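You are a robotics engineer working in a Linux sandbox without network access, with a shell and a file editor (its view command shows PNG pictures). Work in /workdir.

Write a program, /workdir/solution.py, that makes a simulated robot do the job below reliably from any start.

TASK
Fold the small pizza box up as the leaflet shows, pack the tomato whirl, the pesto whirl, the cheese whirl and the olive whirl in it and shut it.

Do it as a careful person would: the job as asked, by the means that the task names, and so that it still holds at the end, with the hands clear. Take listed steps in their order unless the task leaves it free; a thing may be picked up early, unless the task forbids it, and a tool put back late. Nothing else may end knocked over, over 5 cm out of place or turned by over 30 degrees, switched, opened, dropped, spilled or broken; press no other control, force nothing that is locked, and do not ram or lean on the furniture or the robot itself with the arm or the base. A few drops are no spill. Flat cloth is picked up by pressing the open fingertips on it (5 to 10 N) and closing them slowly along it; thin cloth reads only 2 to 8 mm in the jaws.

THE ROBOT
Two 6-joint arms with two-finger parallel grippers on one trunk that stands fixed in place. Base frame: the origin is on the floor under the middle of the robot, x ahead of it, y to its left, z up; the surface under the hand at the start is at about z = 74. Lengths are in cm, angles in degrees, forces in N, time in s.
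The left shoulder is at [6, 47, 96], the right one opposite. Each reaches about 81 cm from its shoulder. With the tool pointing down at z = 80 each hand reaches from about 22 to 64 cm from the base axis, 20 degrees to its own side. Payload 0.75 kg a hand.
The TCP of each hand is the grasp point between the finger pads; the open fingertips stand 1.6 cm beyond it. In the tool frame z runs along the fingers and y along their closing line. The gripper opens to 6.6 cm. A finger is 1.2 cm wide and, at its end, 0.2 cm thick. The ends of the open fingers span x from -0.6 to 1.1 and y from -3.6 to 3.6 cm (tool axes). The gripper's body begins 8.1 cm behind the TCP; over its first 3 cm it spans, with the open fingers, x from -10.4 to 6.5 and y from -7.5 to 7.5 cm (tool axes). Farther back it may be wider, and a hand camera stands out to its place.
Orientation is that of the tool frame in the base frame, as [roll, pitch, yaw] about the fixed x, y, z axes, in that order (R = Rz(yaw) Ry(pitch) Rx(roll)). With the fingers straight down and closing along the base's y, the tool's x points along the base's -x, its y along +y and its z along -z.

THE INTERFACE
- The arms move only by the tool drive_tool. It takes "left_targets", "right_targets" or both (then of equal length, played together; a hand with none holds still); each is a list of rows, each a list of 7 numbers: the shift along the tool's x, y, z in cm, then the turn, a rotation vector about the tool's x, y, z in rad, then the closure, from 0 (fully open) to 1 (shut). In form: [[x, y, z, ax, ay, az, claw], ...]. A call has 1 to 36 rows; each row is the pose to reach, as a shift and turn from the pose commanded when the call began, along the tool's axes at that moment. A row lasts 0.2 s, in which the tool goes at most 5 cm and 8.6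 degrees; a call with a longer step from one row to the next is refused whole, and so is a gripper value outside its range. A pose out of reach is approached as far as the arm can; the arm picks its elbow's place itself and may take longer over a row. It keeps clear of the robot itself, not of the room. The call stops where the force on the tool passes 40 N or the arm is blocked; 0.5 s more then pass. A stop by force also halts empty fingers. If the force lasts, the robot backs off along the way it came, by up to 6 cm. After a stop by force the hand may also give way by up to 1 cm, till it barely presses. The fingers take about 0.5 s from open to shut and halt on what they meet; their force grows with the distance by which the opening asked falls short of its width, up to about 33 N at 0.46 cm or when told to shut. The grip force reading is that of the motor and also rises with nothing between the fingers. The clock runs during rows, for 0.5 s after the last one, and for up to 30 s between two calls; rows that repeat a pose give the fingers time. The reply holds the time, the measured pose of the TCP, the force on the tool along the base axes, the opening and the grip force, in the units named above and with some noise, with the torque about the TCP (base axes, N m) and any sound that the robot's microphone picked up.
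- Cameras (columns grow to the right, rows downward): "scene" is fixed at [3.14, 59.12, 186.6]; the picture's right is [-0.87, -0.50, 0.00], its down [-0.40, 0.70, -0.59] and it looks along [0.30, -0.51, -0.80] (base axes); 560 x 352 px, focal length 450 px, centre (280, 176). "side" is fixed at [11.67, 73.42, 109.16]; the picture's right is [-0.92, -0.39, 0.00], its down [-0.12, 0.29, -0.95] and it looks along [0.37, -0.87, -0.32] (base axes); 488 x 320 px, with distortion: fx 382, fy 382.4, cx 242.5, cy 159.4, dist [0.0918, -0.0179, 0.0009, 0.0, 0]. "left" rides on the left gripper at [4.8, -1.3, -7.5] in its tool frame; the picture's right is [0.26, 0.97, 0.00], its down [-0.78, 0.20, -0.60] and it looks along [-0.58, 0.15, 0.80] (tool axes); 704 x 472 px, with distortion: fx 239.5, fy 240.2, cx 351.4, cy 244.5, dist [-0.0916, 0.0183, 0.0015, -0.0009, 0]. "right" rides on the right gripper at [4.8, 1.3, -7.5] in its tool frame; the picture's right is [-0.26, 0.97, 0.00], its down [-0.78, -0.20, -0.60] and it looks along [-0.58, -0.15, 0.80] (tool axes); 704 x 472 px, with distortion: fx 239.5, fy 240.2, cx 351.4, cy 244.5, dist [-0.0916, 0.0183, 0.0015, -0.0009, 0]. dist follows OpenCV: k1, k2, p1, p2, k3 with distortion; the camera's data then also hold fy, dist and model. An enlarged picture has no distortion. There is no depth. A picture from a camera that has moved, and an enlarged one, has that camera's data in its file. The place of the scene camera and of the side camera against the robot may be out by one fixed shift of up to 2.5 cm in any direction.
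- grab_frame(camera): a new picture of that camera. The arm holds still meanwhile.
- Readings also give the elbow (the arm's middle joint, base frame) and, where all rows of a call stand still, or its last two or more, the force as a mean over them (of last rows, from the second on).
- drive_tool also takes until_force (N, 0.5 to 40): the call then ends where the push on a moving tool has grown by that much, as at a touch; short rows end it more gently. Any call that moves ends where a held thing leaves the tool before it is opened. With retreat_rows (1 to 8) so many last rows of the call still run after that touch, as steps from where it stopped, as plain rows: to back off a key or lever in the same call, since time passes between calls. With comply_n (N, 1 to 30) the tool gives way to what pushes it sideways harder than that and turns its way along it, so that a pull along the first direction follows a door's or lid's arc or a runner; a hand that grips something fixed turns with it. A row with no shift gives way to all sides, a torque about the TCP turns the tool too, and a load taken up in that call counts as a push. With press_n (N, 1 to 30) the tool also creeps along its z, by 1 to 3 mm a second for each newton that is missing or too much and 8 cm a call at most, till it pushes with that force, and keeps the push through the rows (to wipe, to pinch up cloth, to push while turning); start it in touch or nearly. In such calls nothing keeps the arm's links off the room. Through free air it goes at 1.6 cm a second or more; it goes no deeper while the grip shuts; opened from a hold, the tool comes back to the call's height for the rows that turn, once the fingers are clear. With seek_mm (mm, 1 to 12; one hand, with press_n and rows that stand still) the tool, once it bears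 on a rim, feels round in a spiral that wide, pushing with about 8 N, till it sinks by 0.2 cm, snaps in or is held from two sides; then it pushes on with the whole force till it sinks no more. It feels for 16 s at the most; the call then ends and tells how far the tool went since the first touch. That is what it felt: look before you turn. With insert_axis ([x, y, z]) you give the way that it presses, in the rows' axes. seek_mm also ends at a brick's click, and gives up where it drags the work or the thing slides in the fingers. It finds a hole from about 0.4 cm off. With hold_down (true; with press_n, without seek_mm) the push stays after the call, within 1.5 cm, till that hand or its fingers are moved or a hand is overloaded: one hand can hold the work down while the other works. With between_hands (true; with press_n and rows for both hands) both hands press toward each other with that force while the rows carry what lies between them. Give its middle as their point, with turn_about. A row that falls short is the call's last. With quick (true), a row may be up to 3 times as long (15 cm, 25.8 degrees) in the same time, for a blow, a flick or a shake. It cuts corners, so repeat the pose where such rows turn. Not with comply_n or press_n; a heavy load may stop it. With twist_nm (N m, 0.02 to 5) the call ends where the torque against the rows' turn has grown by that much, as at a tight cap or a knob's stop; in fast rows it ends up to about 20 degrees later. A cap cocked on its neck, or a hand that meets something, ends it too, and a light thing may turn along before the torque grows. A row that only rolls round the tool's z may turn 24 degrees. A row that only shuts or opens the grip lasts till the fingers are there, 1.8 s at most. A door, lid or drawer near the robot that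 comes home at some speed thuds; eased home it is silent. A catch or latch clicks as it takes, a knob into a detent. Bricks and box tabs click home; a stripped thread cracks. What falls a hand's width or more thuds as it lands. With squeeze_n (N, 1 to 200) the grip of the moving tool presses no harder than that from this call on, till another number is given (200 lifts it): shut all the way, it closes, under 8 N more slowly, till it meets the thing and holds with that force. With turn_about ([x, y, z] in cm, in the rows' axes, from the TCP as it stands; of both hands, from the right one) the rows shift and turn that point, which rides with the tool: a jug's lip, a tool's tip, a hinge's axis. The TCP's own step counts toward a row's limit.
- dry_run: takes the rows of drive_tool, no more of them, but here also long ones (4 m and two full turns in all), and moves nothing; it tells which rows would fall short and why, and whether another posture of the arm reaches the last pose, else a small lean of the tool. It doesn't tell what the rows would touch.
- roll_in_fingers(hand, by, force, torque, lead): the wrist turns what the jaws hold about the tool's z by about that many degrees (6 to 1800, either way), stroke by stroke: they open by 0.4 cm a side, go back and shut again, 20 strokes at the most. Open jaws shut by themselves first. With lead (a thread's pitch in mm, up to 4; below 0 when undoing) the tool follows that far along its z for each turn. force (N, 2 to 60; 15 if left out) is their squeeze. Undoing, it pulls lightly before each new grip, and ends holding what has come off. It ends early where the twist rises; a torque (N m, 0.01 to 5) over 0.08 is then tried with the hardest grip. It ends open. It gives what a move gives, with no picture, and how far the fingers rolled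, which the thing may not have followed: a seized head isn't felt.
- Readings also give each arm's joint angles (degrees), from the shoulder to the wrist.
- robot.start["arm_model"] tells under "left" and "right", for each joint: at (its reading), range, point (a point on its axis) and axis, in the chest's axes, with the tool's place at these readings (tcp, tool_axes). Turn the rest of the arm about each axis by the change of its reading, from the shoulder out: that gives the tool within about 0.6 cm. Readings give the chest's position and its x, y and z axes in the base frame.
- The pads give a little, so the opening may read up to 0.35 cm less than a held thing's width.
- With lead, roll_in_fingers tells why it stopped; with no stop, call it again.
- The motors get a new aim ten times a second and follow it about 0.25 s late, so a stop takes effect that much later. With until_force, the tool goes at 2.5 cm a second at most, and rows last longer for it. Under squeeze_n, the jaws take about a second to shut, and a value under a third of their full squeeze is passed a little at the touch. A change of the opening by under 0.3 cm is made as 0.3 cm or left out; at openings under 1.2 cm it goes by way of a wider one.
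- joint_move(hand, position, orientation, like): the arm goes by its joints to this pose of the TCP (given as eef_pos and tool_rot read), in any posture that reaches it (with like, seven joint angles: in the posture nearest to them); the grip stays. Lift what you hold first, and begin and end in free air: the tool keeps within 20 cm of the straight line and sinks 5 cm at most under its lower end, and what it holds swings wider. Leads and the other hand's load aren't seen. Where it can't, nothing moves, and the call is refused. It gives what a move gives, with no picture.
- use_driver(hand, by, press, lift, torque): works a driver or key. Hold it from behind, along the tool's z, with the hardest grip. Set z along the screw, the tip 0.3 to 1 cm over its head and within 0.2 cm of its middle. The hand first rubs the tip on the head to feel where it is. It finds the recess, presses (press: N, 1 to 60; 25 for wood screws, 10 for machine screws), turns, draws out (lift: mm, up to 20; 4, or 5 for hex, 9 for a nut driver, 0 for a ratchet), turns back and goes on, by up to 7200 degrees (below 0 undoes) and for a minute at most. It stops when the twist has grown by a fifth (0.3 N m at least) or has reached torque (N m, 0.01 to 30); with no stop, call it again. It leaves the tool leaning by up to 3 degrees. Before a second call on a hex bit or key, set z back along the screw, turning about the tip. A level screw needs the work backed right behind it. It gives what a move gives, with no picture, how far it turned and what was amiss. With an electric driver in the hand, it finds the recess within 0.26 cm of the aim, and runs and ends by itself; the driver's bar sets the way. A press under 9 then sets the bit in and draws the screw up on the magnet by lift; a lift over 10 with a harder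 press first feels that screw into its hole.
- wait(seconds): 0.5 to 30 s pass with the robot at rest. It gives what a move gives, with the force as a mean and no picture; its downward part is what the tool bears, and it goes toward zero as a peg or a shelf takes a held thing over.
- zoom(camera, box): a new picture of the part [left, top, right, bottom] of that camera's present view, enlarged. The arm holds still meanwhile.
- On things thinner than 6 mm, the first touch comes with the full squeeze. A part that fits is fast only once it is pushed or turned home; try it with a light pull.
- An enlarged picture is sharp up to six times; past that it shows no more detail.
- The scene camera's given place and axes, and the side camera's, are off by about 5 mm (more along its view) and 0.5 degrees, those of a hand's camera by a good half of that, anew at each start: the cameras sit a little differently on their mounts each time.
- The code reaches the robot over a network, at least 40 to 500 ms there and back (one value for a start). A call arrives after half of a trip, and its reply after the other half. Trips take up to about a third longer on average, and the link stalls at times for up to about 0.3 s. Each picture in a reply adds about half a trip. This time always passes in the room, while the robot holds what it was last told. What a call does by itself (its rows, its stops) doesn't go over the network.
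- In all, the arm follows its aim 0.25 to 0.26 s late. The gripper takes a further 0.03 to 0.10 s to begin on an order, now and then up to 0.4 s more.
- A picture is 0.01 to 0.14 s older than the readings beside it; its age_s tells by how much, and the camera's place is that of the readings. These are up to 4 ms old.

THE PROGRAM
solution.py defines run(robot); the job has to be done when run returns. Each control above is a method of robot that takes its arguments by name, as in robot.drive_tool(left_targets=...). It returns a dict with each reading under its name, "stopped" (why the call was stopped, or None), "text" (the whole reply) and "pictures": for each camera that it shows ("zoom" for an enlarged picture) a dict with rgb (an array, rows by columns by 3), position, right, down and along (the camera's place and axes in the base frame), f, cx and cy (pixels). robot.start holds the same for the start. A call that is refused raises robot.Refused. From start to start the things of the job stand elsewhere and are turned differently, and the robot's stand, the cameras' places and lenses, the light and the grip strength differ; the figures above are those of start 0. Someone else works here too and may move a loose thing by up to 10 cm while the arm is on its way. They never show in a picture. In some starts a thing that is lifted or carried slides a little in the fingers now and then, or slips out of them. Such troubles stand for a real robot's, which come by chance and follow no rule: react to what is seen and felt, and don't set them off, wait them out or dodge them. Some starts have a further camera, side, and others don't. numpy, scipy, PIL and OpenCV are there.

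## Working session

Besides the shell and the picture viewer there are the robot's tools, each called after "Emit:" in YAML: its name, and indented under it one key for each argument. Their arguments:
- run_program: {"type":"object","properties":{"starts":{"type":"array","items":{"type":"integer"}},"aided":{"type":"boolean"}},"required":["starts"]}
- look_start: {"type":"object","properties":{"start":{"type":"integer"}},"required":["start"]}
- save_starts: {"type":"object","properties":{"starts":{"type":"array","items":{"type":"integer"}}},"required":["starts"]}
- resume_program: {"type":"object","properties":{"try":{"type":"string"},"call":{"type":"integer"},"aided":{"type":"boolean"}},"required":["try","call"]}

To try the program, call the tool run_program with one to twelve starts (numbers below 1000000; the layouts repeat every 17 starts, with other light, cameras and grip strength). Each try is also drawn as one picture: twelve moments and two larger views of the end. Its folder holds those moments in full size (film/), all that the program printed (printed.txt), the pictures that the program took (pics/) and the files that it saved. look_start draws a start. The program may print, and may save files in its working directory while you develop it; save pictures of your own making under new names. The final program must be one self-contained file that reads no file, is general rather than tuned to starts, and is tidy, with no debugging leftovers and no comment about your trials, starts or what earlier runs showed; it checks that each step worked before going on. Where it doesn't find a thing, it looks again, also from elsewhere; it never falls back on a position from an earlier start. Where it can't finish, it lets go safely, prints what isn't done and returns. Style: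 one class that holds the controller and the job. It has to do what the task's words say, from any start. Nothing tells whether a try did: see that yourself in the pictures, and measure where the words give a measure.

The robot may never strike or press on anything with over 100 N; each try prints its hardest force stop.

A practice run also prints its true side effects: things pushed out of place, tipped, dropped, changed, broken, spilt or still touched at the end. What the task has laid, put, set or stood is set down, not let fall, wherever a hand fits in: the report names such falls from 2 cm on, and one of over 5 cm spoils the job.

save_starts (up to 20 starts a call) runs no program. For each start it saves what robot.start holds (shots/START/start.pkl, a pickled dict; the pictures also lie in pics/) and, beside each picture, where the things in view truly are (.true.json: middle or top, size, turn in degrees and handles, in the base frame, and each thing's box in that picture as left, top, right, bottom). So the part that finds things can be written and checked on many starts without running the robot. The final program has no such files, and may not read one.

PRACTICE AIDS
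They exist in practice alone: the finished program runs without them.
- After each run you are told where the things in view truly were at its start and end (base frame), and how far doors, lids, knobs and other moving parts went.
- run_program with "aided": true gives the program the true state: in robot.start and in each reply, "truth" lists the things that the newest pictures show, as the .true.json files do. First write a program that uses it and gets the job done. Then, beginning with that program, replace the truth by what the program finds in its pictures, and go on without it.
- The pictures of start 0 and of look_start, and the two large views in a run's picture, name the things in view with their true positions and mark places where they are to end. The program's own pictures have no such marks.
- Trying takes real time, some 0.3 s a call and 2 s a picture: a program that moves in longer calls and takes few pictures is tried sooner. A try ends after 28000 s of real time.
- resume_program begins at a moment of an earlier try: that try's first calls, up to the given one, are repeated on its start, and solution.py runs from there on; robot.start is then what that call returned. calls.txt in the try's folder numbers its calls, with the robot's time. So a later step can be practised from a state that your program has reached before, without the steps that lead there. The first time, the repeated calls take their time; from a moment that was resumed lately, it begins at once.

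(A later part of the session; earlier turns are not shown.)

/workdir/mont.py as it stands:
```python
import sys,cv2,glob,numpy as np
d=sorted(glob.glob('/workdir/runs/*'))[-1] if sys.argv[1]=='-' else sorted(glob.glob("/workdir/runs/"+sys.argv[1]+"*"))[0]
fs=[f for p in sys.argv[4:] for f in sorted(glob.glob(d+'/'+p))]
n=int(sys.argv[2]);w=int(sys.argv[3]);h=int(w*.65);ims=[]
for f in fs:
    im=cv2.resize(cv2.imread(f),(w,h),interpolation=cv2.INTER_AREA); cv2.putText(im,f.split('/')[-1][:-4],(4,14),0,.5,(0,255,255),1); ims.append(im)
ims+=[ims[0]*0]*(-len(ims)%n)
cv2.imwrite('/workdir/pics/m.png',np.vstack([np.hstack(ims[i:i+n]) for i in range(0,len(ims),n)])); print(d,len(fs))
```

```bash
cd /workdir && awk '/== 9 /{f=1} f' runs/091_start46/log.txt | cut -c1-190 | head -150
```

```text
== 9 raise the back wall: ok t=1247 | rw=90 rbe=92 fl=60 ba=32 rs=89 lw=93 lbe=94 rfe=90 fr=90 ls=89 to=84 lfe=90 in=95 @=42.4,11.1,198
SAVED s9 at call 658
  660 bring [ 42.2  10.8 197.2] -> [ 38.   7. 180.]
 662 look l ok 33/77  box 42.2,10.7,197 e(-0.2,-0.4,-1) 
   665 pull l at 0.0,-8.6,2.4 e 0.0,-0.3,-0.1 w3.5/3.5 g0 F-4,2,4 | 
   666 pull l at 0.0,-8.5,2.2 e 0.0,-0.2,-0.3 w0.9/0.0 g12 F-1,0,3 | @=42.3,11.2,198
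   667 pull l at 0.0,-8.4,2.5 e 0.0,-0.1,0.0 w0.9/0.0 g11 F-9,10,2 | @=38.3,7.4,181 tilt1
   668 pull l at -0.1,-8.2,12.1 e -0.1,0.1,0.1 w6.6/6.6 g0 F1,0,-7 | @=38.3,7.4,181
 670 look l ok 35/88  box 38.0,7.1,180 e(-0.3,-0.3,-1) 
 674 look r ok 58/121  box 37.9,7.1,180 e(-0.4,-0.3,-1) 
 674 whirls 
 677 whirls tom 1.10 [-1.  -0.2] | che 1.03 [-1.  -0.4] | pes 1.00 [-1.  -0.1] | oli 0.92 [-1.2 -0.3]
 680 whirls tom 1.04 [-1.1 -0.1] | che 0.88 [-1.1 -0.4] | pes 0.85 [-1.1  0.2] | oli 0.71 [-1.5  0.1]
   683 pick r at -1.9,37.5,1.0 e -0.2,-0.0,-0.0 w6.5/6.6 g0 F2,3,4 | 
   684 pick r at -1.8,37.7,0.8 e -0.1,0.1,-0.2 w4.9/0.0 g4 F3,1,3 | 
   685 pick r at -1.8,37.6,5.1 e -0.1,0.1,-0.1 w4.9/0.0 g4 F-2,-1,-8 | 
   687 put r at -4.3,2.7,7.3 e -0.3,0.2,-0.2 w4.9/0.0 g4 F-2,-4,-7 | 
   688 put r at 2.1,2.5,7.3 e -0.2,-0.0,-0.2 w4.9/0.0 g4 F10,18,-3 | 
 689 look r ok 51/107  box 38.0,7.1,180 e(-0.3,-0.3,-1) 
   691 set_down r at 2.3,2.6,0.9 e -0.0,0.1,-0.0 w4.9/0.0 g4 F-1,-0,4 | 
   692 set_down r at 2.3,2.6,11.7 e 0.0,0.1,-0.2 w6.4/6.6 g0 F-1,-4,-8 | 
 694 look r ok 64/123  box 38.0,7.1,180 e(-0.3,-0.3,-1) 
 694 whirls tom 0.87 [-0.4 -0.4]
 697 whirls che 1.04 [-1.  -0.4] | pes 0.99 [-1.  -0.1] | oli 0.93 [-1.1 -0.3]
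 699 whirls pes 1.01 [-1.1 -0.4] | che 0.75 [-1.1 -0.9] | oli 0.71 [-1.3 -0.6]
   702 pick r at -1.4,46.4,0.9 e 0.3,-0.1,-0.1 w6.4/6.6 g0 F3,-1,3 | 
   703 pick r at -1.2,46.4,0.8 e 0.5,-0.0,-0.2 w0.1/0.0 g0 F-1,-1,2 | 
 707 look r ok 65/126  box 38.0,7.1,180 e(-0.3,-0.3,-1) 
 707 whirls tom 0.87 [-0.4 -0.4]
 710 whirls pes 1.05 [-0.7 -0.3] | che 1.01 [-1.  -0.5] | oli 0.92 [-1.1 -0.4]
 713 whirls pes 1.04 [-0.7 -0.8] | che 0.90 [-1.  -0.8]
   715 pick r at -0.6,37.0,1.3 e 0.1,-0.1,0.3 w6.6/6.6 g0 F-12,-7,20 | 
   716 pick r at -0.7,36.9,1.3 e -0.0,-0.2,0.3 w6.4/0.0 g3 F-7,-5,18 | 
 720 look r ok 63/124  box 38.1,7.1,180 e(-0.2,-0.3,-1) 
 720 whirls tom 0.88 [-0.3 -0.4]
 723 whirls pes 1.06 [-0.8 -0.3] | che 1.03 [-1.  -0.5] | oli 0.92 [-1.1 -0.4]
 726 whirls pes 1.03 [-0.7 -0.8] | che 0.87 [-1.  -0.7]
   728 pick r at -0.8,36.8,1.3 e -0.1,-0.1,0.3 w6.6/6.6 g0 F-13,-6,19 | 
   729 pick r at -1.0,36.6,1.4 e -0.3,-0.2,0.4 w6.0/0.0 g2 F-8,-3,16 | 
 733 look r ok 63/124  box 38.1,7.1,180 e(-0.2,-0.3,-1) 
 733 whirls tom 0.87 [-0.4 -0.4]
 736 whirls pes 1.04 [-0.8 -0.4] | che 1.04 [-1.  -0.5] | oli 0.92 [-1.  -0.4]
 739 whirls pes 1.03 [-0.7 -0.9] | che 0.87 [-1.  -0.7]
   741 pick r at -0.9,36.6,0.8 e 0.2,0.1,-0.2 w6.5/6.6 g0 F-5,-3,8 | 
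   742 pick r at -1.1,36.5,0.9 e 0.0,0.0,-0.1 w5.1/0.0 g5 F-1,-1,6 | 
   743 pick r at -1.0,36.6,5.5 e 0.1,0.1,0.3 w3.2/0.0 g0 F3,0,-6 | 
 747 look r ok 66/129  box 38.1,7.1,180 e(-0.2,-0.3,-1) 
 747 whirls tom 0.87 [-0.4 -0.4]
 749 whirls tom 0.85 [-0.5 -0.1]
     raised [0.0] {'tom': [1.9, 2.1, 1.3], 'pes': [-1.7, 35.4, 1.4], 'che': [-12.5, 36.7, 1.4], 'oli': [-12.5, 45.3, 1.4]}
 753 whirls pes 1.04 [-0.8 -0.4] | che 1.03 [-0.9 -0.6] | oli 0.91 [-1.1 -0.4]
 756 whirls pes 1.03 [-0.8 -0.9] | che 0.88 [-0.9 -0.8]
 760 whirls pes 1.01 [-0.4 -0.8]
     raised [0.0] {'tom': [1.9, 2.1, 1.3], 'pes': [-1.7, 35.4, 1.4], 'che': [-12.5, 36.7, 1.4], 'oli': [-12.5, 45.3, 1.4]}
   766 pick r at -1.0,36.3,1.0 e -0.1,-0.0,-0.0 w6.6/6.6 g0 F-7,-4,5 | 
   767 pick r at -1.1,36.2,0.9 e -0.2,-0.0,-0.1 w5.2/0.0 g3 F-5,-2,4 | 
   768 pick r at -1.1,36.2,5.4 e -0.2,-0.1,0.2 w3.7/0.0 g0 F-1,-0,-9 | 
 772 look r ok 65/131  box 38.1,7.1,180 e(-0.2,-0.3,-1) 
 772 whirls tom 0.88 [-0.4 -0.4]
 774 whirls tom 0.83 [-0.3 -0.1]
     raised [0.0] {'tom': [1.9, 2.1, 1.3], 'pes': [-1.7, 35.4, 1.4], 'che': [-12.5, 36.7, 1.4], 'oli': [-12.5, 45.2, 1.4]}
 778 whirls pes 1.04 [-0.6 -0.4] | che 1.01 [-0.7 -0.5] | oli 0.92 [-1.  -0.5]
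 781 whirls pes 1.04 [-0.7 -0.8] | che 0.88 [-0.9 -0.7]
 785 whirls pes 1.00 [-0.4 -0.8]
     raised [0.0] {'tom': [1.9, 2.1, 1.3], 'pes': [-1.7, 35.4, 1.4], 'che': [-12.5, 36.7, 1.4], 'oli': [-12.5, 45.2, 1.4]}
   790 pick r at -0.9,36.1,0.9 e 0.1,-0.1,-0.1 w6.6/6.6 g0 F-9,-3,6 | 
   791 pick r at -1.1,36.0,0.9 e -0.1,-0.2,-0.1 w5.2/0.0 g4 F-6,-2,5 | 
   792 pick r at -1.3,35.9,5.5 e -0.3,-0.3,0.3 w3.0/0.0 g0 F4,2,-8 | 
 796 look r ok 65/130  box 38.1,7.1,180 e(-0.2,-0.3,-1) 
 796 whirls tom 0.87 [-0.4 -0.3]
 798 whirls tom 0.83 [-0.4 -0.2]
     raised [0.0] {'tom': [1.9, 2.1, 1.3], 'pes': [-1.7, 35.4, 1.4], 'che': [-12.6, 36.7, 1.4], 'oli': [-12.6, 45.2, 1.4]}
 802 whirls pes 1.05 [-0.7 -0.4] | che 1.01 [-0.8 -0.5] | oli 0.91 [-1.1 -0.5]
 805 whirls pes 1.03 [-0.7 -0.8] | che 0.89 [-1.  -0.7]
 809 whirls pes 1.01 [-0.3 -0.8]
     raised [0.0] {'tom': [1.9, 2.1, 1.3], 'pes': [-1.7, 35.4, 1.4], 'che': [-12.6, 36.7, 1.4], 'oli': [-12.6, 45.2, 1.4]}
   814 pick r at -0.9,36.2,0.8 e 0.1,0.0,-0.2 w6.6/6.6 g0 F-9,-2,6 | 
   815 pick r at -1.1,36.3,0.8 e -0.1,0.1,-0.2 w5.2/0.0 g3 F-7,-2,5 | 
   816 pick r at -1.3,36.2,5.5 e -0.3,-0.0,0.3 w3.5/0.0 g0 F2,2,-8 | 
 820 look r ok 67/132  box 38.1,7.1,180 e(-0.2,-0.3,-1) 
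 820 whirls tom 0.88 [-0.4 -0.4]
 822 whirls tom 0.84 [-0.4 -0.1]
     raised [0.0] {'tom': [1.9, 2.1, 1.3], 'pes': [-1.9, 35.4, 1.4], 'che': [-12.7, 36.7, 1.4], 'oli': [-12.7, 45.2, 1.4]}
 826 whirls pes 1.03 [-0.7 -0.4] | che 1.01 [-0.8 -0.5] | oli 0.90 [-1.1 -0.5]
 829 whirls pes 1.03 [-0.8 -0.8] | che 0.87 [-0.9 -0.7]
 833 whirls pes 1.00 [-0.4 -0.8]
     raised [0.0] {'tom': [1.9, 2.1, 1.3], 'pes': [-1.9, 35.4, 1.4], 'che': [-12.7, 36.7, 1.4], 'oli': [-12.7, 45.2, 1.4]}
   840 pick r at -0.9,36.2,0.9 e 0.2,-0.0,-0.1 w6.6/6.6 g0 F-2,-2,5 | 
   841 pick r at -1.0,36.2,0.8 e 0.2,-0.0,-0.2 w5.2/0.0 g3 F-5,-1,5 | 
   842 pick r at -1.0,36.0,5.3 e 0.2,-0.3,0.1 w3.3/0.0 g0 F-2,-1,-8 | 
 846 look r ok 67/131  box 38.1,7.2,180 e(-0.2,-0.2,-1) 
 846 whirls tom 0.87 [-0.4 -0.3]
 848 whirls tom 0.83 [-0.4 -0.1]
     raised [0.0] {'tom': [1.9, 2.2, 1.3], 'pes': [-1.7, 35.5, 1.4], 'che': [-12.6, 36.6, 1.4], 'oli': [-12.5, 45.2, 1.4]}
 852 whirls pes 1.03 [-0.7 -0.4] | che 1.02 [-0.9 -0.6] | oli 0.92 [-1.  -0.5]
 855 whirls pes 1.03 [-0.8 -0.9] | che 0.88 [-1.  -0.7]
 859 whirls pes 1.00 [-0.4 -0.8]
     raised [0.0] {'tom': [1.9, 2.2, 1.3], 'pes': [-1.7, 35.5, 1.4], 'che': [-12.6, 36.6, 1.4], 'oli': [-12.5, 45.2, 1.4]}
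   864 pick r at -0.9,36.5,0.9 e 0.0,0.2,-0.1 w6.6/6.6 g0 F-9,-2,6 | 
   865 pick r at -1.1,36.4,0.9 e -0.2,0.0,-0.1 w5.2/0.0 g3 F-2,-0,5 | 
   866 pick r at -1.1,36.4,5.6 e -0.2,0.1,0.4 w3.8/0.0 g0 F-1,-0,-7 | 
Trying to pack the whirls: the whirls aren't all in the box.
   867 back_off r at -1.3,38.9,15.4 e -0.2,0.1,0.4 w5.8/5.8 g0 F-2,0,-8 | 
 870 look l ok 28/83 [28, -9] box 38.1,6.5,180 e(-0.2,-0.9,-1) 
 874 look r ok 60/123  box 38.2,6.8,180 e(-0.1,-0.6,-1) 
 874 whirls tom 0.87 [-0.3 -0.7]
 876 whirls tom 0.83 [-0.4 -0.4]
     raised [0.0] {'tom': [2.0, 1.9, 1.3], 'pes': [-1.7, 35.1, 1.4], 'che': [-12.6, 36.3, 1.4], 'oli': [-12.6, 44.9, 1.4]}
 880 whirls pes 1.04 [-0.9 -0.7] | che 1.02 [-1.1 -0.9] | oli 0.93 [-1.3 -0.7]
 883 whirls pes 1.02 [-0.9 -1. ] | che 0.87 [-1.3 -0.9]
 887 whirls pes 1.00 [-0.6 -0.9]
     raised [0.0] {'tom': [2.0, 1.9, 1.3], 'pes': [-1.7, 35.1, 1.4], 'che': [-12.6, 36.3, 1.4], 'oli': [-12.6, 44.9, 1.4]}
   893 pick r at -0.7,36.2,0.9 e 0.0,0.1,-0.1 w6.5/6.6 g0 F-8,-4,7 | 
   894 pick r at -0.8,36.1,0.9 e -0.1,-0.1,-0.1 w5.1/0.0 g6 F-4,-1,5 | 
   895 pick r at -0.9,36.1,5.5 e -0.2,-0.1,0.3 w3.7/0.0 g0 F-1,-0,-6 | 
 899 look r ok 63/127  box 38.2,6.9,180 e(-0.1,-0.5,-1) 
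 899 whirls tom 0.87 [-0.3 -0.7]
 901 whirls tom 0.83 [-0.3 -0.4]
     raised [0.0] {'tom': [2.0, 1.9, 1.3], 'pes': [-1.8, 35.1, 1.4], 'che': [-12.6, 36.3, 1.4], 'oli': [-12.6, 44.8, 1.4]}
 905 whirls pes 1.03 [-0.9 -0.6] | che 1.00 [-1.1 -0.8] | oli 0.92 [-1.3 -0.8]
 908 whirls pes 1.02 [-1. -1.] | che 0.87 [-1.2 -0.9]
 912 whirls pes 1.00 [-0.7 -0.9]
     raised [0.0] {'tom': [2.0, 1.9, 1.3], 'pes': [-1.8, 35.1, 1.4], 'che': [-12.6, 36.3, 1.4], 'oli': [-12.6, 44.8, 1.4]}
   919 pick r at -0.8,36.1,1.1 e -0.1,-0.1,0.1 w6.6/6.6 g0 F-0,-0,5 | 
   920 pick r at -0.8,36.1,0.9 e 0.0,-0.1,-0.1 w5.2/0.0 g3 F-6,-1,5 | 
   921 pick r at -0.7,36.0,5.6 e 0.1,-0.1,0.4 w3.2/0.0 g0 F5,2,-5 | 
 925 look r ok 65/130  box 38.2,6.9,180 e(-0.1,-0.5,-1) 
 925 whirls tom 0.88 [-0.3 -0.6]
 927 whirls tom 0.83 [-0.3 -0.4]
     raised [0.0] {'tom': [2.0, 1.9, 1.3], 'pes': [-1.6, 35.2, 1.4], 'che': [-12.5, 36.3, 1.4], 'oli': [-12.5, 44.8, 1.4]}
 931 whirls pes 1.04 [-0.8 -0.6] | che 1.02 [-1.1 -0.8] | oli 0.90 [-1.2 -0.7]
 934 whirls pes 1.03 [-0.9 -0.9] | che 0.87 [-1.2 -0.8]
 938 whirls pes 1.00 [-0.5 -0.9]
     raised [0.0] {'tom': [2.0, 1.9, 1.3], 'pes': [-1.6, 35.2, 1.4], 'che': [-12.5, 36.3, 1.4], 'oli': [-12.5, 44.8, 1.4]}
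   944 pick r at -0.8,36.1,1.1 e -0.1,0.0,0.1 w6.6/6.6 g0 F-6,-3,5 | 
   945 pick r at -0.8,36.1,1.0 e -0.2,-0.0,-0.0 w5.2/0.0 g3 F-4,-1,6 | 
   946 pick r at -0.8,36.1,5.7 e -0.2,-0.0,0.5 w3.8/0.0 g0 F-0,-0,-8 | 
 950 look r ok 66/129  box 38.2,6.9,180 e(-0.1,-0.5,-1) 
 950 whirls tom 0.87 [-0.3 -0.6]
 952 whirls tom 0.84 [-0.2 -0.4]
     raised [0.0] {'tom': [2.0, 1.9, 1.3], 'pes': [-1.5, 35.1, 1.4], 'che': [-12.3, 36.3, 1.4], 'oli': [-12.5, 44.8, 1.4]}
 956 whirls pes 1.05 [-0.9 -0.6] | che 1.03 [-1.  -0.8] | oli 0.93 [-1.3 -0.8]
 959 whirls pes 1.03 [-0.9 -1. ] | che 0.88 [-1.2 -0.9]
 963 whirls pes 1.00 [-0.6 -1. ]
     raised [0.0] {'tom': [2.0, 1.9, 1.3], 'pes': [-1.5, 35.1, 1.4], 'che': [-12.3, 36.3, 1.4], 'oli': [-12.5, 44.8, 1.4]}
   968 pick r at -0.4,36.0,0.8 e 0.2,-0.1,-0.2 w6.6/6.6 g0 F-10,-3,8 | 
   969 pick r at -0.6,35.9,0.8 e 0.0,-0.2,-0.2 w5.2/0.0 g3 F-4,-2,5 | 
   970 pick r at -0.7,35.8,5.4 e -0.1,-0.3,0.2 w3.8/0.0 g0 F4,0,-6 | 
 974 look r ok 67/130  box 38.2,6.9,180 e(-0.1,-0.5,-1) 
 974 whirls tom 0.88 [-0.3 -0.6]
```

```bash
cd /workdir && ls runs/091_start46 | tr '\n' ' ' | cut -c1-1500; python3 mont.py 091_start46 2 700 w710.jpg w713.jpg w739.jpg w760.jpg
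```

```text
calls.txt film film.png log.txt pics printed.txt s0.pkl s1.pkl s10.pkl s2.pkl s3.pkl s4.pkl s5.pkl s6.pkl s7.pkl s8.pkl s9.pkl solution.py v001.jpg v001.pk v005.jpg v005.pk v008.jpg v008.pk v016.jpg v016.pk v018.jpg v018.pk v025.jpg v025.pk v027.jpg v027.pk v041.jpg v041.pk v052.jpg v052.pk v064.jpg v064.pk v075.jpg v075.pk v077.jpg v077.pk v088.jpg v088.pk v098.jpg v098.pk v100.jpg v100.pk v1023.jpg v1023.pk v1048.jpg v1048.pk v1074.jpg v1074.pk v108.jpg v108.pk v1098.jpg v1098.pk v110.jpg v110.pk v1123.jpg v1123.pk v1127.jpg v1127.pk v1152.jpg v1152.pk v1176.jpg v1176.pk v1200.jpg v1200.pk v122.jpg v122.pk v1225.jpg v1225.pk v124.jpg v124.pk v1249.jpg v1249.pk v1273.jpg v1273.pk v1300.jpg v1300.pk v1324.jpg v1324.pk v1350.jpg v1350.pk v137.jpg v137.pk v1375.jpg v1375.pk v1379.jpg v1379.pk v139.jpg v139.pk v1405.jpg v1405.pk v1430.jpg v1430.pk v1454.jpg v1454.pk v1479.jpg v1479.pk v149.jpg v149.pk v1503.jpg v1503.pk v1527.jpg v1527.pk v1551.jpg v1551.pk v157.jpg v157.pk v1575.jpg v1575.pk v159.jpg v159.pk v1599.jpg v1599.pk v169.jpg v169.pk v179.jpg v179.pk v189.jpg v189.pk v200.jpg v200.pk v211.jpg v211.pk v222.jpg v222.pk v224.jpg v224.pk v232.jpg v232.pk v234.jpg v234.pk v238.jpg v238.pk v247.jpg v247.pk v249.jpg v249.pk v257.jpg v257.pk v261.jpg v261.pk v269.jpg v269.pk v271.jpg v271.pk v273.jpg v273.pk v282.jpg v282.pk v287.jpg v287.pk v291.jpg v291.pk v298.jpg v298.pk v300.jpg v300.pk v306.jpg v306.pk v313.jpg v313.pk v315.jpg v315.pk v322.jpg v322.pk v326.jpg v326.pk 
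/workdir/runs/091_start46 4
```

View /workdir/pics/m.png

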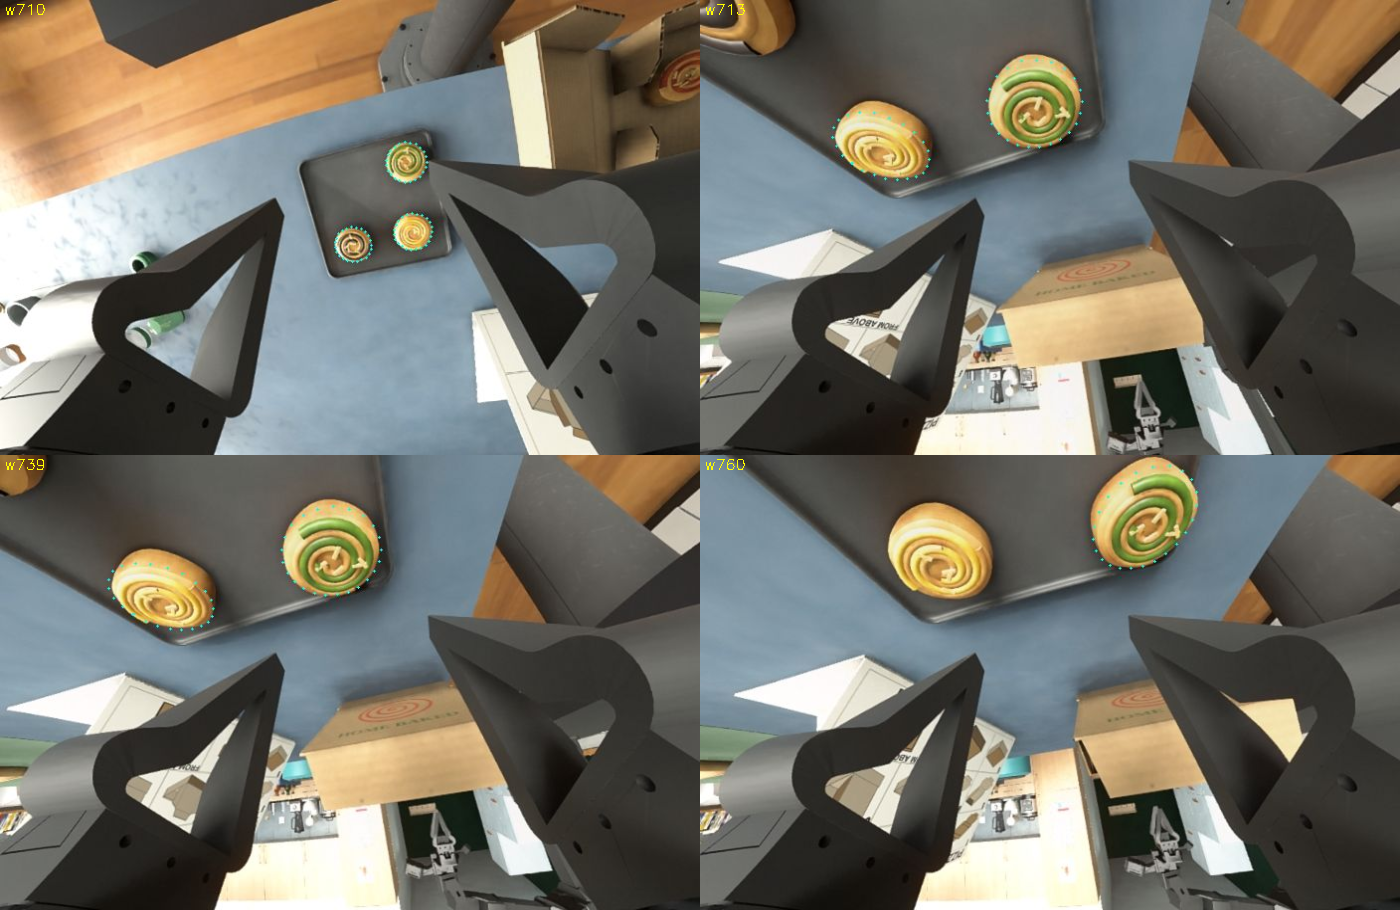

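```bash
cd /workdir && python3 - <<'E'
import json,glob
for n in (0,3,7,12):
    for f in glob.glob(f'shots/{n}/pics/000_scene.true.json'):
        for t in json.load(open(f))['things']:
            if 'tray' in t['name'] or 'tomato' in t['name']: print(n,{k:v for k,v in t.items() if k!='box'})
E
python3 ps.py 091; grep -n "def job" -A175 p4_job.py
```

```text
0 {'name': 'tomato whirl', 'centre': [46.4, -33.0, 75.5], 'size': [5.2, 5.1, 2.2], 'yaw': -70.0, 'tilt': 0, 'foot_top_z': [74.4, 76.6]}
3 {'name': 'tomato whirl', 'centre': [44.8, -29.1, 75.5], 'size': [5.2, 5.1, 2.2], 'yaw': -89.0, 'tilt': 0, 'foot_top_z': [74.4, 76.6]}
3 {'name': 'small baking tray', 'centre': [49.2, -33.4, 74.5], 'size': [19.0, 19.0, 1.0], 'yaw': -89.0, 'tilt': 0, 'foot_top_z': [74.0, 75.0]}
7 {'name': 'tomato whirl', 'centre': [35.7, -35.6, 75.5], 'size': [5.2, 5.1, 2.2], 'yaw': -81.0, 'tilt': 0, 'foot_top_z': [74.4, 76.6]}
7 {'name': 'small baking tray', 'centre': [40.7, -39.2, 74.5], 'size': [19.0, 19.0, 1.0], 'yaw': -81.0, 'tilt': 0, 'foot_top_z': [74.0, 75.0]}
12 {'name': 'tomato whirl', 'centre': [40.5, -30.3, 75.5], 'size': [5.2, 5.1, 2.2], 'yaw': -88.0, 'tilt': 0, 'foot_top_z': [74.4, 76.6]}
12 {'name': 'small baking tray', 'centre': [44.9, -34.4, 74.5], 'size': [19.0, 19.0, 1.0], 'yaw': -88.0, 'tilt': 0, 'foot_top_z': [74.0, 75.0]}
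091/28 rs +              [9.2 z0.4 F-7,7,22]
091/28 ls -++            [9.2 z0.3 F15,-7,19] [9.2 z0.4 F12,-6,22]
091/28 rw +              [8.0 z0.4 F-8,-10,22]
091/28 lw -----+         [7.9 z0.4 F18,14,16] [8.1 z0.5 F11,9,23]
091/28 fl +              [30.3 z0.4 F-10,-9,22]
091/33 rs ++             [9.4 z0.4 F-11,7,23] [9.4 z0.4 F-12,6,24]
091/33 ls --------++     [9.2 z0.3 F11,-5,21] [9.2 z0.5 F12,-7,21]
091/33 rw -------------- [7.9 z0.4 F-6,-12,22] [8.0 z0.4 F-6,-7,21]
091/33 lw ---------++    [8.0 z0.4 F6,4,21] [7.9 z0.3 F10,11,20]
091/33 fl +              [30.3 z0.3 F-9,-9,22]
091/34 ls ++             [9.2 z0.4 F5,-2,23] [9.2 z0.4 F8,-5,24]
091/34 rs +              [9.9 z0.2 F-18,12,31]
091/34 rw ----+          [7.9 z0.2 F-8,-11,21] [7.8 z0.3 F-8,-10,21]
091/34 lw +              [8.1 z0.3 F17,12,21]
091/34 fl +              [30.3 z0.4 F-9,-9,22]
091/35 rs +              [9.2 z0.0 F-8,8,17]
091/35 ls ++             [9.2 z0.2 F14,-7,19] [9.3 z0.3 F12,-6,22]
091/35 rw +              [8.0 z-0.0 F-7,-9,22]
091/35 lw -+             [8.0 z0.5 F12,10,22] [8.0 z0.5 F11,10,22]
091/35 fl +              [30.4 z0.4 F-8,-11,24]
091/36 rs +              [9.3 z0.1 F-10,9,24]
091/36 ls ++             [9.4 z0.4 F13,-6,21] [9.4 z0.4 F13,-7,22]
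091/36 rw +              [7.9 z-0.0 F-8,-11,19]
091/36 lw --+            [8.0 z0.4 F14,11,21] [8.0 z0.3 F14,11,20]
091/36 fl +              [30.4 z0.4 F-9,-11,24]
091/39 rs +              [9.1 z0.4 F-7,6,19]
091/39 ls -+             [9.3 z0.2 F15,-10,18] [9.2 z0.2 F14,-10,19]
091/39 rw +              [8.2 z0.4 F-9,-8,25]
091/39 lw -+             [8.1 z0.5 F12,10,20] [8.0 z0.4 F12,9,22]
091/39 fl !+             [31.7 z0.5 F2,3,7] [30.5 z0.4 F-6,-12,23]
091/42 rs +              [9.5 z0.4 F-13,10,29]
091/42 ls -++            [9.0 z0.4 F14,-9,20] [9.2 z0.4 F13,-7,21]
091/42 rw ---------+     [7.9 z0.3 F-8,-12,25] [7.9 z0.4 F-5,-8,21]
091/42 lw --+++          [8.0 z0.4 F12,9,21] [8.2 z0.3 F10,8,21]
091/42 fl +              [30.3 z0.2 F-4,-9,22]
091/44 rs +              [9.3 z0.4 F-9,8,23]
091/44 ls ++             [9.2 z0.3 F14,-8,18] [9.3 z0.4 F8,-4,20]
091/44 rw +              [8.0 z0.3 F-5,-5,21]
091/44 lw -+             [7.9 z0.2 F12,14,18] [7.8 z0.3 F10,9,22]
091/44 fl !+             [31.6 z0.4 F2,2,6] [30.5 z0.4 F-6,-12,23]
091/46 rs +              [9.1 z0.1 F-8,12,22]
091/46 ls ++             [9.4 z0.4 F12,-6,21] [9.1 z0.3 F10,-7,21]
091/46 rw +              [8.0 z-0.0 F-7,-9,20]
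091/46 lw ++             [8.1 z0.3 F8,7,20] [7.7 z0.4 F9,10,19]
091/46 fl +              [30.8 z0.3 F-8,-14,25]
091/47 rs +              [10.1 z0.4 F-17,11,30]
091/47 ls ++             [9.2 z0.4 F11,-6,20] [9.2 z0.4 F11,-7,20]
091/47 rw -+             [7.8 z0.4 F-6,-9,22] [7.8 z0.4 F-5,-8,19]
091/47 lw +              [8.1 z0.4 F12,10,20]
091/47 fl +              [30.3 z0.4 F-6,-12,26]
091/48 rs +              [9.5 z0.4 F-11,8,25]
091/48 ls -++            [9.2 z0.4 F13,-6,20] [9.8 z0.3 F2,-0,24]
091/48 rw --+            [8.0 z0.3 F-6,-7,19] [7.8 z0.4 F-6,-9,22]
091/48 lw -+             [8.0 z0.3 F12,10,21] [8.0 z0.3 F12,9,22]
091/48 fl +              [30.1 z0.3 F-6,-7,21]
091/49 ls +              [9.7 z0.3 F-6,14,29]
091/49 rs +              [9.2 z0.3 F-9,8,21]
091/49 rw +              [8.0 z-0.1 F-10,-12,18]
091/49 lw ----+          [8.2 z0.2 F13,10,22] [8.0 z0.2 F12,11,22]
091/49 fl +              [30.3 z-0.2 F-12,-11,19]
{'rs': [13, 13, 12, 12], 'ls': [22, 34, 7, 12], 'rw': [12, 60, 7, 12], 'lw': [16, 42, 3, 12], 'fl': [12, 14, 10, 12]}
126:    def job(hand, panel, at, outer, width=0.0):
127-        """A hand at work on a panel: the place on its crease, which finger is outside, and the panel's width."""
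128-        return SimpleNamespace(hand=hand, panel=panel, at=at, outer=outer, width=width, lift=0.0, skew=0.0, press=15)
129-
130-    def jaws(self, job, inside, roll, width, height=CARD, press=0.0, gap=None, rest=0):
131-        """The hand astride a crease: one fingertip this far inside it, and rolled about that tip."""
132-        inward = -self.way(*self.outward[self.index[job.panel]])
133-        toward = np.degrees(np.arctan2(inward[1], inward[0])) + job.skew
134-        across = -inward * np.cos(np.radians(roll)) + UP * np.sin(np.radians(roll))
135-        tip = self.spot(*job.at, height + job.lift) + inside * inward + width / 2 * across
136-        return self.goal(tip, self.pointing(toward + 90 * job.outer, -roll, toward), width if gap is None else gap,
137-                         -press * UP, -job.outer * width / 2 * (roll > -4.5), rest)
138-
139-    def feel_table(self, job, inside):
140-        """Touch the table with the outer fingertip, to learn its height more exactly than the camera tells."""
141-        job.lift = 0.0
142-        touch = self.jaws(job, inside, -9, OPEN, 1.03, 9)
143-        touch.finger = job.outer * OPEN / 2
144-        self.travel(job.hand, self.jaws(job, inside, -9, OPEN, 1.9), 0.2)
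145-        self.go(job.hand, self.jaws(job, inside, -9, OPEN, 1.6), touch, step=0.5, hold=1)
146-        tip, frame = self.pose(job.hand)
147-        height = self.in_box(tip + touch.finger * frame[:, 1])[2]
148-        job.lift = height if -0.4 < height < 0.8 else 0.0
149-
150-    def span(self, job, inside, angle, roll):
151-        """The opening at which the outer finger touches the panel."""
152-        angle, roll, radius = np.radians(angle), np.radians(roll), np.linspace(0, job.width, 60)
153-        x = -radius * np.cos(angle) - CARD / 2 * np.sin(angle) - inside
154-        z = radius * np.sin(angle) - CARD / 2 * (1 + np.cos(angle))
155-        across, up = z * np.sin(roll) - x * np.cos(roll), x * np.sin(roll) + z * np.cos(roll)
156-        return across[up >= 0].max() if (up >= 0).any() else across[-1]
157-
158-    def prise(self, job, most):
159-        """Raise a flat or low panel: pinch its edge against a fingertip on its neighbour and roll the hand."""
160-        hand, press, angle = job.hand, job.press, np.radians(self.angle(job.panel))
161-        edge, rise = job.width * np.cos(angle), max(job.width * np.sin(angle) - CARD / 2, 0)
162-        inside, flat = OPEN - edge, rise < 0.8
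163-        if flat:
164-            self.feel_table(job, inside - 0.7)
165-            above = self.jaws(job, inside - 0.5, -8, OPEN, 1.8)
166-            inside, roll, widest = inside + 0.9, 14, OPEN - 1.2
167-            landing = [self.jaws(job, inside - 1.4, -8, OPEN, 0.93, rest=1), self.jaws(job, inside, -8, OPEN, 0.93),
168-                       self.jaws(job, inside, -5.5, OPEN, 0.56, press)]
169-            tilts = np.r_[np.linspace(-5.5, 0, 9), np.linspace(1.5, roll, 8)]
170-            pinch = [self.jaws(job, inside - shut / 4, tilt, OPEN - shut / 2, max(CARD, -0.105 * tilt), press,
171-                               OPEN - 1.2 * shut) for tilt, shut in zip(tilts, np.interp(tilts, (-4, 0), (0, 1)))]
172-        else:
173-            above, roll, widest = self.jaws(job, inside - 0.5, 0, OPEN, 1.6), 0, OPEN
174-            landing = [self.jaws(job, inside - 0.5, 0, OPEN, 0.6), self.jaws(job, inside, 0, OPEN, 0.6),
175-                       self.jaws(job, inside, 0, OPEN, press=1, rest=1), self.jaws(job, inside, 0, OPEN, press=press)]
176-            pinch = [self.jaws(job, inside, 0, OPEN, press=press, gap=OPEN - 2, rest=4)]
177-        self.travel(hand, above, 0.2)
178-        held = self.move(hand, *landing, step=0.4, turn=2) and self.move(hand, *pinch, squeeze_n=9)
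179-        job.press = press if held else max(press - 2, 11)
180-        width, reached = self.opening(hand), 0
181-        inside -= (OPEN - width) / 2
182-        reach = width - edge
183-        self.arms[hand].gap = min(width - 0.5, widest)
184-        for rolls in np.linspace(roll, most, 7)[1:].reshape(3, 2):
185-            if not held or (flat and self.opening(hand) < min(width - 0.45, widest + 0.1)):
186-                break
187-            goals = []
188-            for roll in rolls:
189-                along = min(rise + reach * np.sin(np.radians(roll)), job.width)
190-                width = np.sqrt(job.width ** 2 - along ** 2) + reach * np.cos(np.radians(roll))
191-                goals.append(self.jaws(job, inside, roll, width, press=press, gap=min(width - 0.5, widest)))
192-            reached = roll + np.degrees(np.arcsin(along / job.width))
193-            held = self.move(hand, *goals, turn=3, carrying=True)
194-        self.let_go(job, inside, roll)
195-        return reached
196-
197-    def bend(self, job, target, most):
198-        """Fold a steep panel over: one fingertip holds its neighbour down while the other closes on it."""
199-        hand, angle = job.hand, self.angle(job.panel)
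200-        inside = min(OPEN - job.width * np.cos(np.radians(angle)) - 0.6, job.width + 0.3)
201-        self.travel(hand, self.jaws(job, inside, 0, OPEN, 1.5), 0.2)
202-        self.go(hand, self.jaws(job, inside, 0, OPEN, press=1, rest=2), self.jaws(job, inside, 0, OPEN, press=12), step=0.5)
203-        for angles in np.linspace(angle, target, 16).reshape(4, 4):
204-            rolls = np.clip(0.8 * (angles - max(angle, 65)), 0, most)
205-            goals = [self.jaws(job, inside, roll, self.span(job, inside, bent, roll), press=np.interp(bent, (80, 130), (12, 18)))
206-                     for bent, roll in zip(angles, rolls)]
207-            if not self.move(hand, *goals, turn=4, squeeze_n=200):
208-                break
209-        self.let_go(job, inside, rolls[-1])
210-
211-    def let_go(self, job, inside, roll):
212-        """Open the jaws about the inner fingertip, so that the panel springs back freely, and lift the hand."""
213-        self.arms[job.hand].gap = self.opening(job.hand)
214-        for press in (10, 2, 0):
215-            if self.move(job.hand, self.jaws(job, inside, 0.6 * roll, OPEN, press=press),
216-                         self.jaws(job, inside, 0.3 * roll, OPEN, press=0.4 * press),
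217-                         self.jaws(job, inside, 0.1 * roll, OPEN, 0.8), self.jaws(job, inside, 0, OPEN, 7),
218-                         step=1.5, turn=4, squeeze_n=200):
219-                return
220-        raise Stuck(f"the {job.hand} hand is caught")
221-
222-    def fold_poses(self, *jobs):
223-        return [self.jaws(job, inside, roll, OPEN, press=roll > 0) for job in jobs
224-                for inside, roll in ((OPEN - job.width, -7), (OPEN - job.width, 44), (job.width, 20))]
225-
226-    def fold(self, job, home, rest, target, most):
227-        """Crease a panel that lies beside a flat one, in stages, till it stays at about the angle of rest."""
228-        bends, skews = 0, cycle(SKEWS)
229-        for tries in range(18):
230-            self.arrange(home, **{job.hand: self.fold_poses(job)})
231-            outlook = np.interp(self.angle(job.panel), (35, 70), (1.5, 6))
232-            self.hover(job.hand, lambda: self.jaws(job, outlook, 0, OPEN, 9))
233-            if tries and self.angle(job.panel) < 21:
234-                self.expect(job.panel, 9, 7)
235-                self.hover(job.hand, lambda: self.jaws(job, 9, 0, OPEN, 9))
236-            angle = self.angle(job.panel)
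237-            if angle >= rest + 5 - 5 * min(bends, 3):
238-                return
239-            if angle > 12:
240-                job.skew = 0.0
241-            elif tries and angle < 5:
242-                job.skew = next(skews)
243-            if angle < 50:
244-                reached = self.prise(job, 41 if angle < 12 else 32 if angle < 22 else 46 if angle < 35 else most)
245-            else:
246-                reached = min(target, 135) if angle < 58 else target
247-                self.bend(job, reached, most)
248-                bends += reached == target
249-            self.expect(job.panel, (max(0.6 * reached - 8, angle) + angle) / 2, 15)
250-            self.disturb()
251-        raise Stuck(f"the {job.panel} doesn't stay up")
252-
253-    def fold_sides(self):
254-        jobs = [self.job("left", f"{side} side", (8.15 * sign, -2), -sign, 5.1) for side, sign in SIDES.items()]
255-        self.arrange((40, 17), left=self.fold_poses(*jobs))
256-        here = np.array([[*self.state[PLACE][:2], self.yaw]])
257-        for job in sorted(jobs, key=lambda job: -min(self.slack(here, {"left": self.fold_poses(job)})[0], 1)):
258-            self.fold(job, (40, 17), 73, 146, 40)
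259-
260-    def fold_wings(self):
261-        for side, sign in SIDES.items():
262-            self.fold(self.job("right", f"{side} wing", (7.7 * sign, 24), sign, 4.3), (38, 14), 86, 172, 30)
263-
264-    def fold_flap(self):
265-        self.fold(self.job("right", "flap", (0, 30.05), -1, 4.3), (38, 14), 40, 125, 30)
266-
267-    # ------------------------------------------------------------------ the ears
268-
269-    def fork(self, side, end, flip, angle, gap, lift=0.0, wall=86):
270-        """The jaws round an ear from above, with the ear and its side wall at these angles."""
271-        name, y = f"{side} {end} ear", 12.6 if end == "back" else -12.6
272-        point = self.placed(name, (SIDES[side] * 10.6, y), {name: angle, f"{side} side": wall})[0]
273-        across = flip * self.placed(name, (0, 0), {name: angle, f"{side} side": 90})[1][:, 2]
274-        return self.goal(point + lift * UP, np.c_[np.cross(UP, across), across, -UP], gap)
275-
276-    def fold_ear(self, side, end, target):
277-        """Take an ear between the left hand's fingers and turn it well past square."""
278-        name, rest = f"{side} {end} ear", 0.6 * (target - 12)
279-        flip = min((1, -1), key=lambda flip: self.strain(
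280-            "left", [self.fork(side, end, flip, angle, 0) for angle in (0, 50, 100, 150)]))
281-        self.expect(name, self.angle(name), 7)
282-        for _ in range(4):
283-            self.hover("left", lambda: self.fork(side, end, flip, self.angle(name), OPEN, 8))
284-            first, wall = self.angle(name), self.angle(f"{side} side")
285-            if first > 72:
286-                return
287-            self.settle("left", self.fork(side, end, flip, first, 4, 4.5, wall))
288-            self.go("left", self.fork(side, end, flip, first, 4, 0, wall), self.fork(side, end, flip, first, 0.6), step=1, hold=3)
289-            self.go("left", *[self.fork(side, end, flip, angle, 0.6) for angle in np.linspace(first, target, 18)], hold=2)
290-            self.go("left", *[self.fork(side, end, flip, angle, 0.6) for angle in np.linspace(target, rest, 8)],
291-                    self.fork(side, end, flip, rest, 2.5), self.goal(rest=2), self.fork(side, end, flip, rest, 2.5, 8))
292-            self.expect(name, rest - 6, 15)
293-            self.disturb(0.3, 1, 3)
294-        raise Stuck(f"the {name} doesn't stay in")
295-
296-    def fold_ears(self, end):
297-        forks = [self.fork(side, end, 1, angle, 0) for side in SIDES for angle in (0, 70, 150)]
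298-        self.arrange((38, 17), left=forks, right=[self.pinning("right", 24, press=1)])
299-        self.pin("right", 24)
300-        for side in SIDES:
301-            self.fold_ear(side, end, 152 if end == "front" else 156)
```

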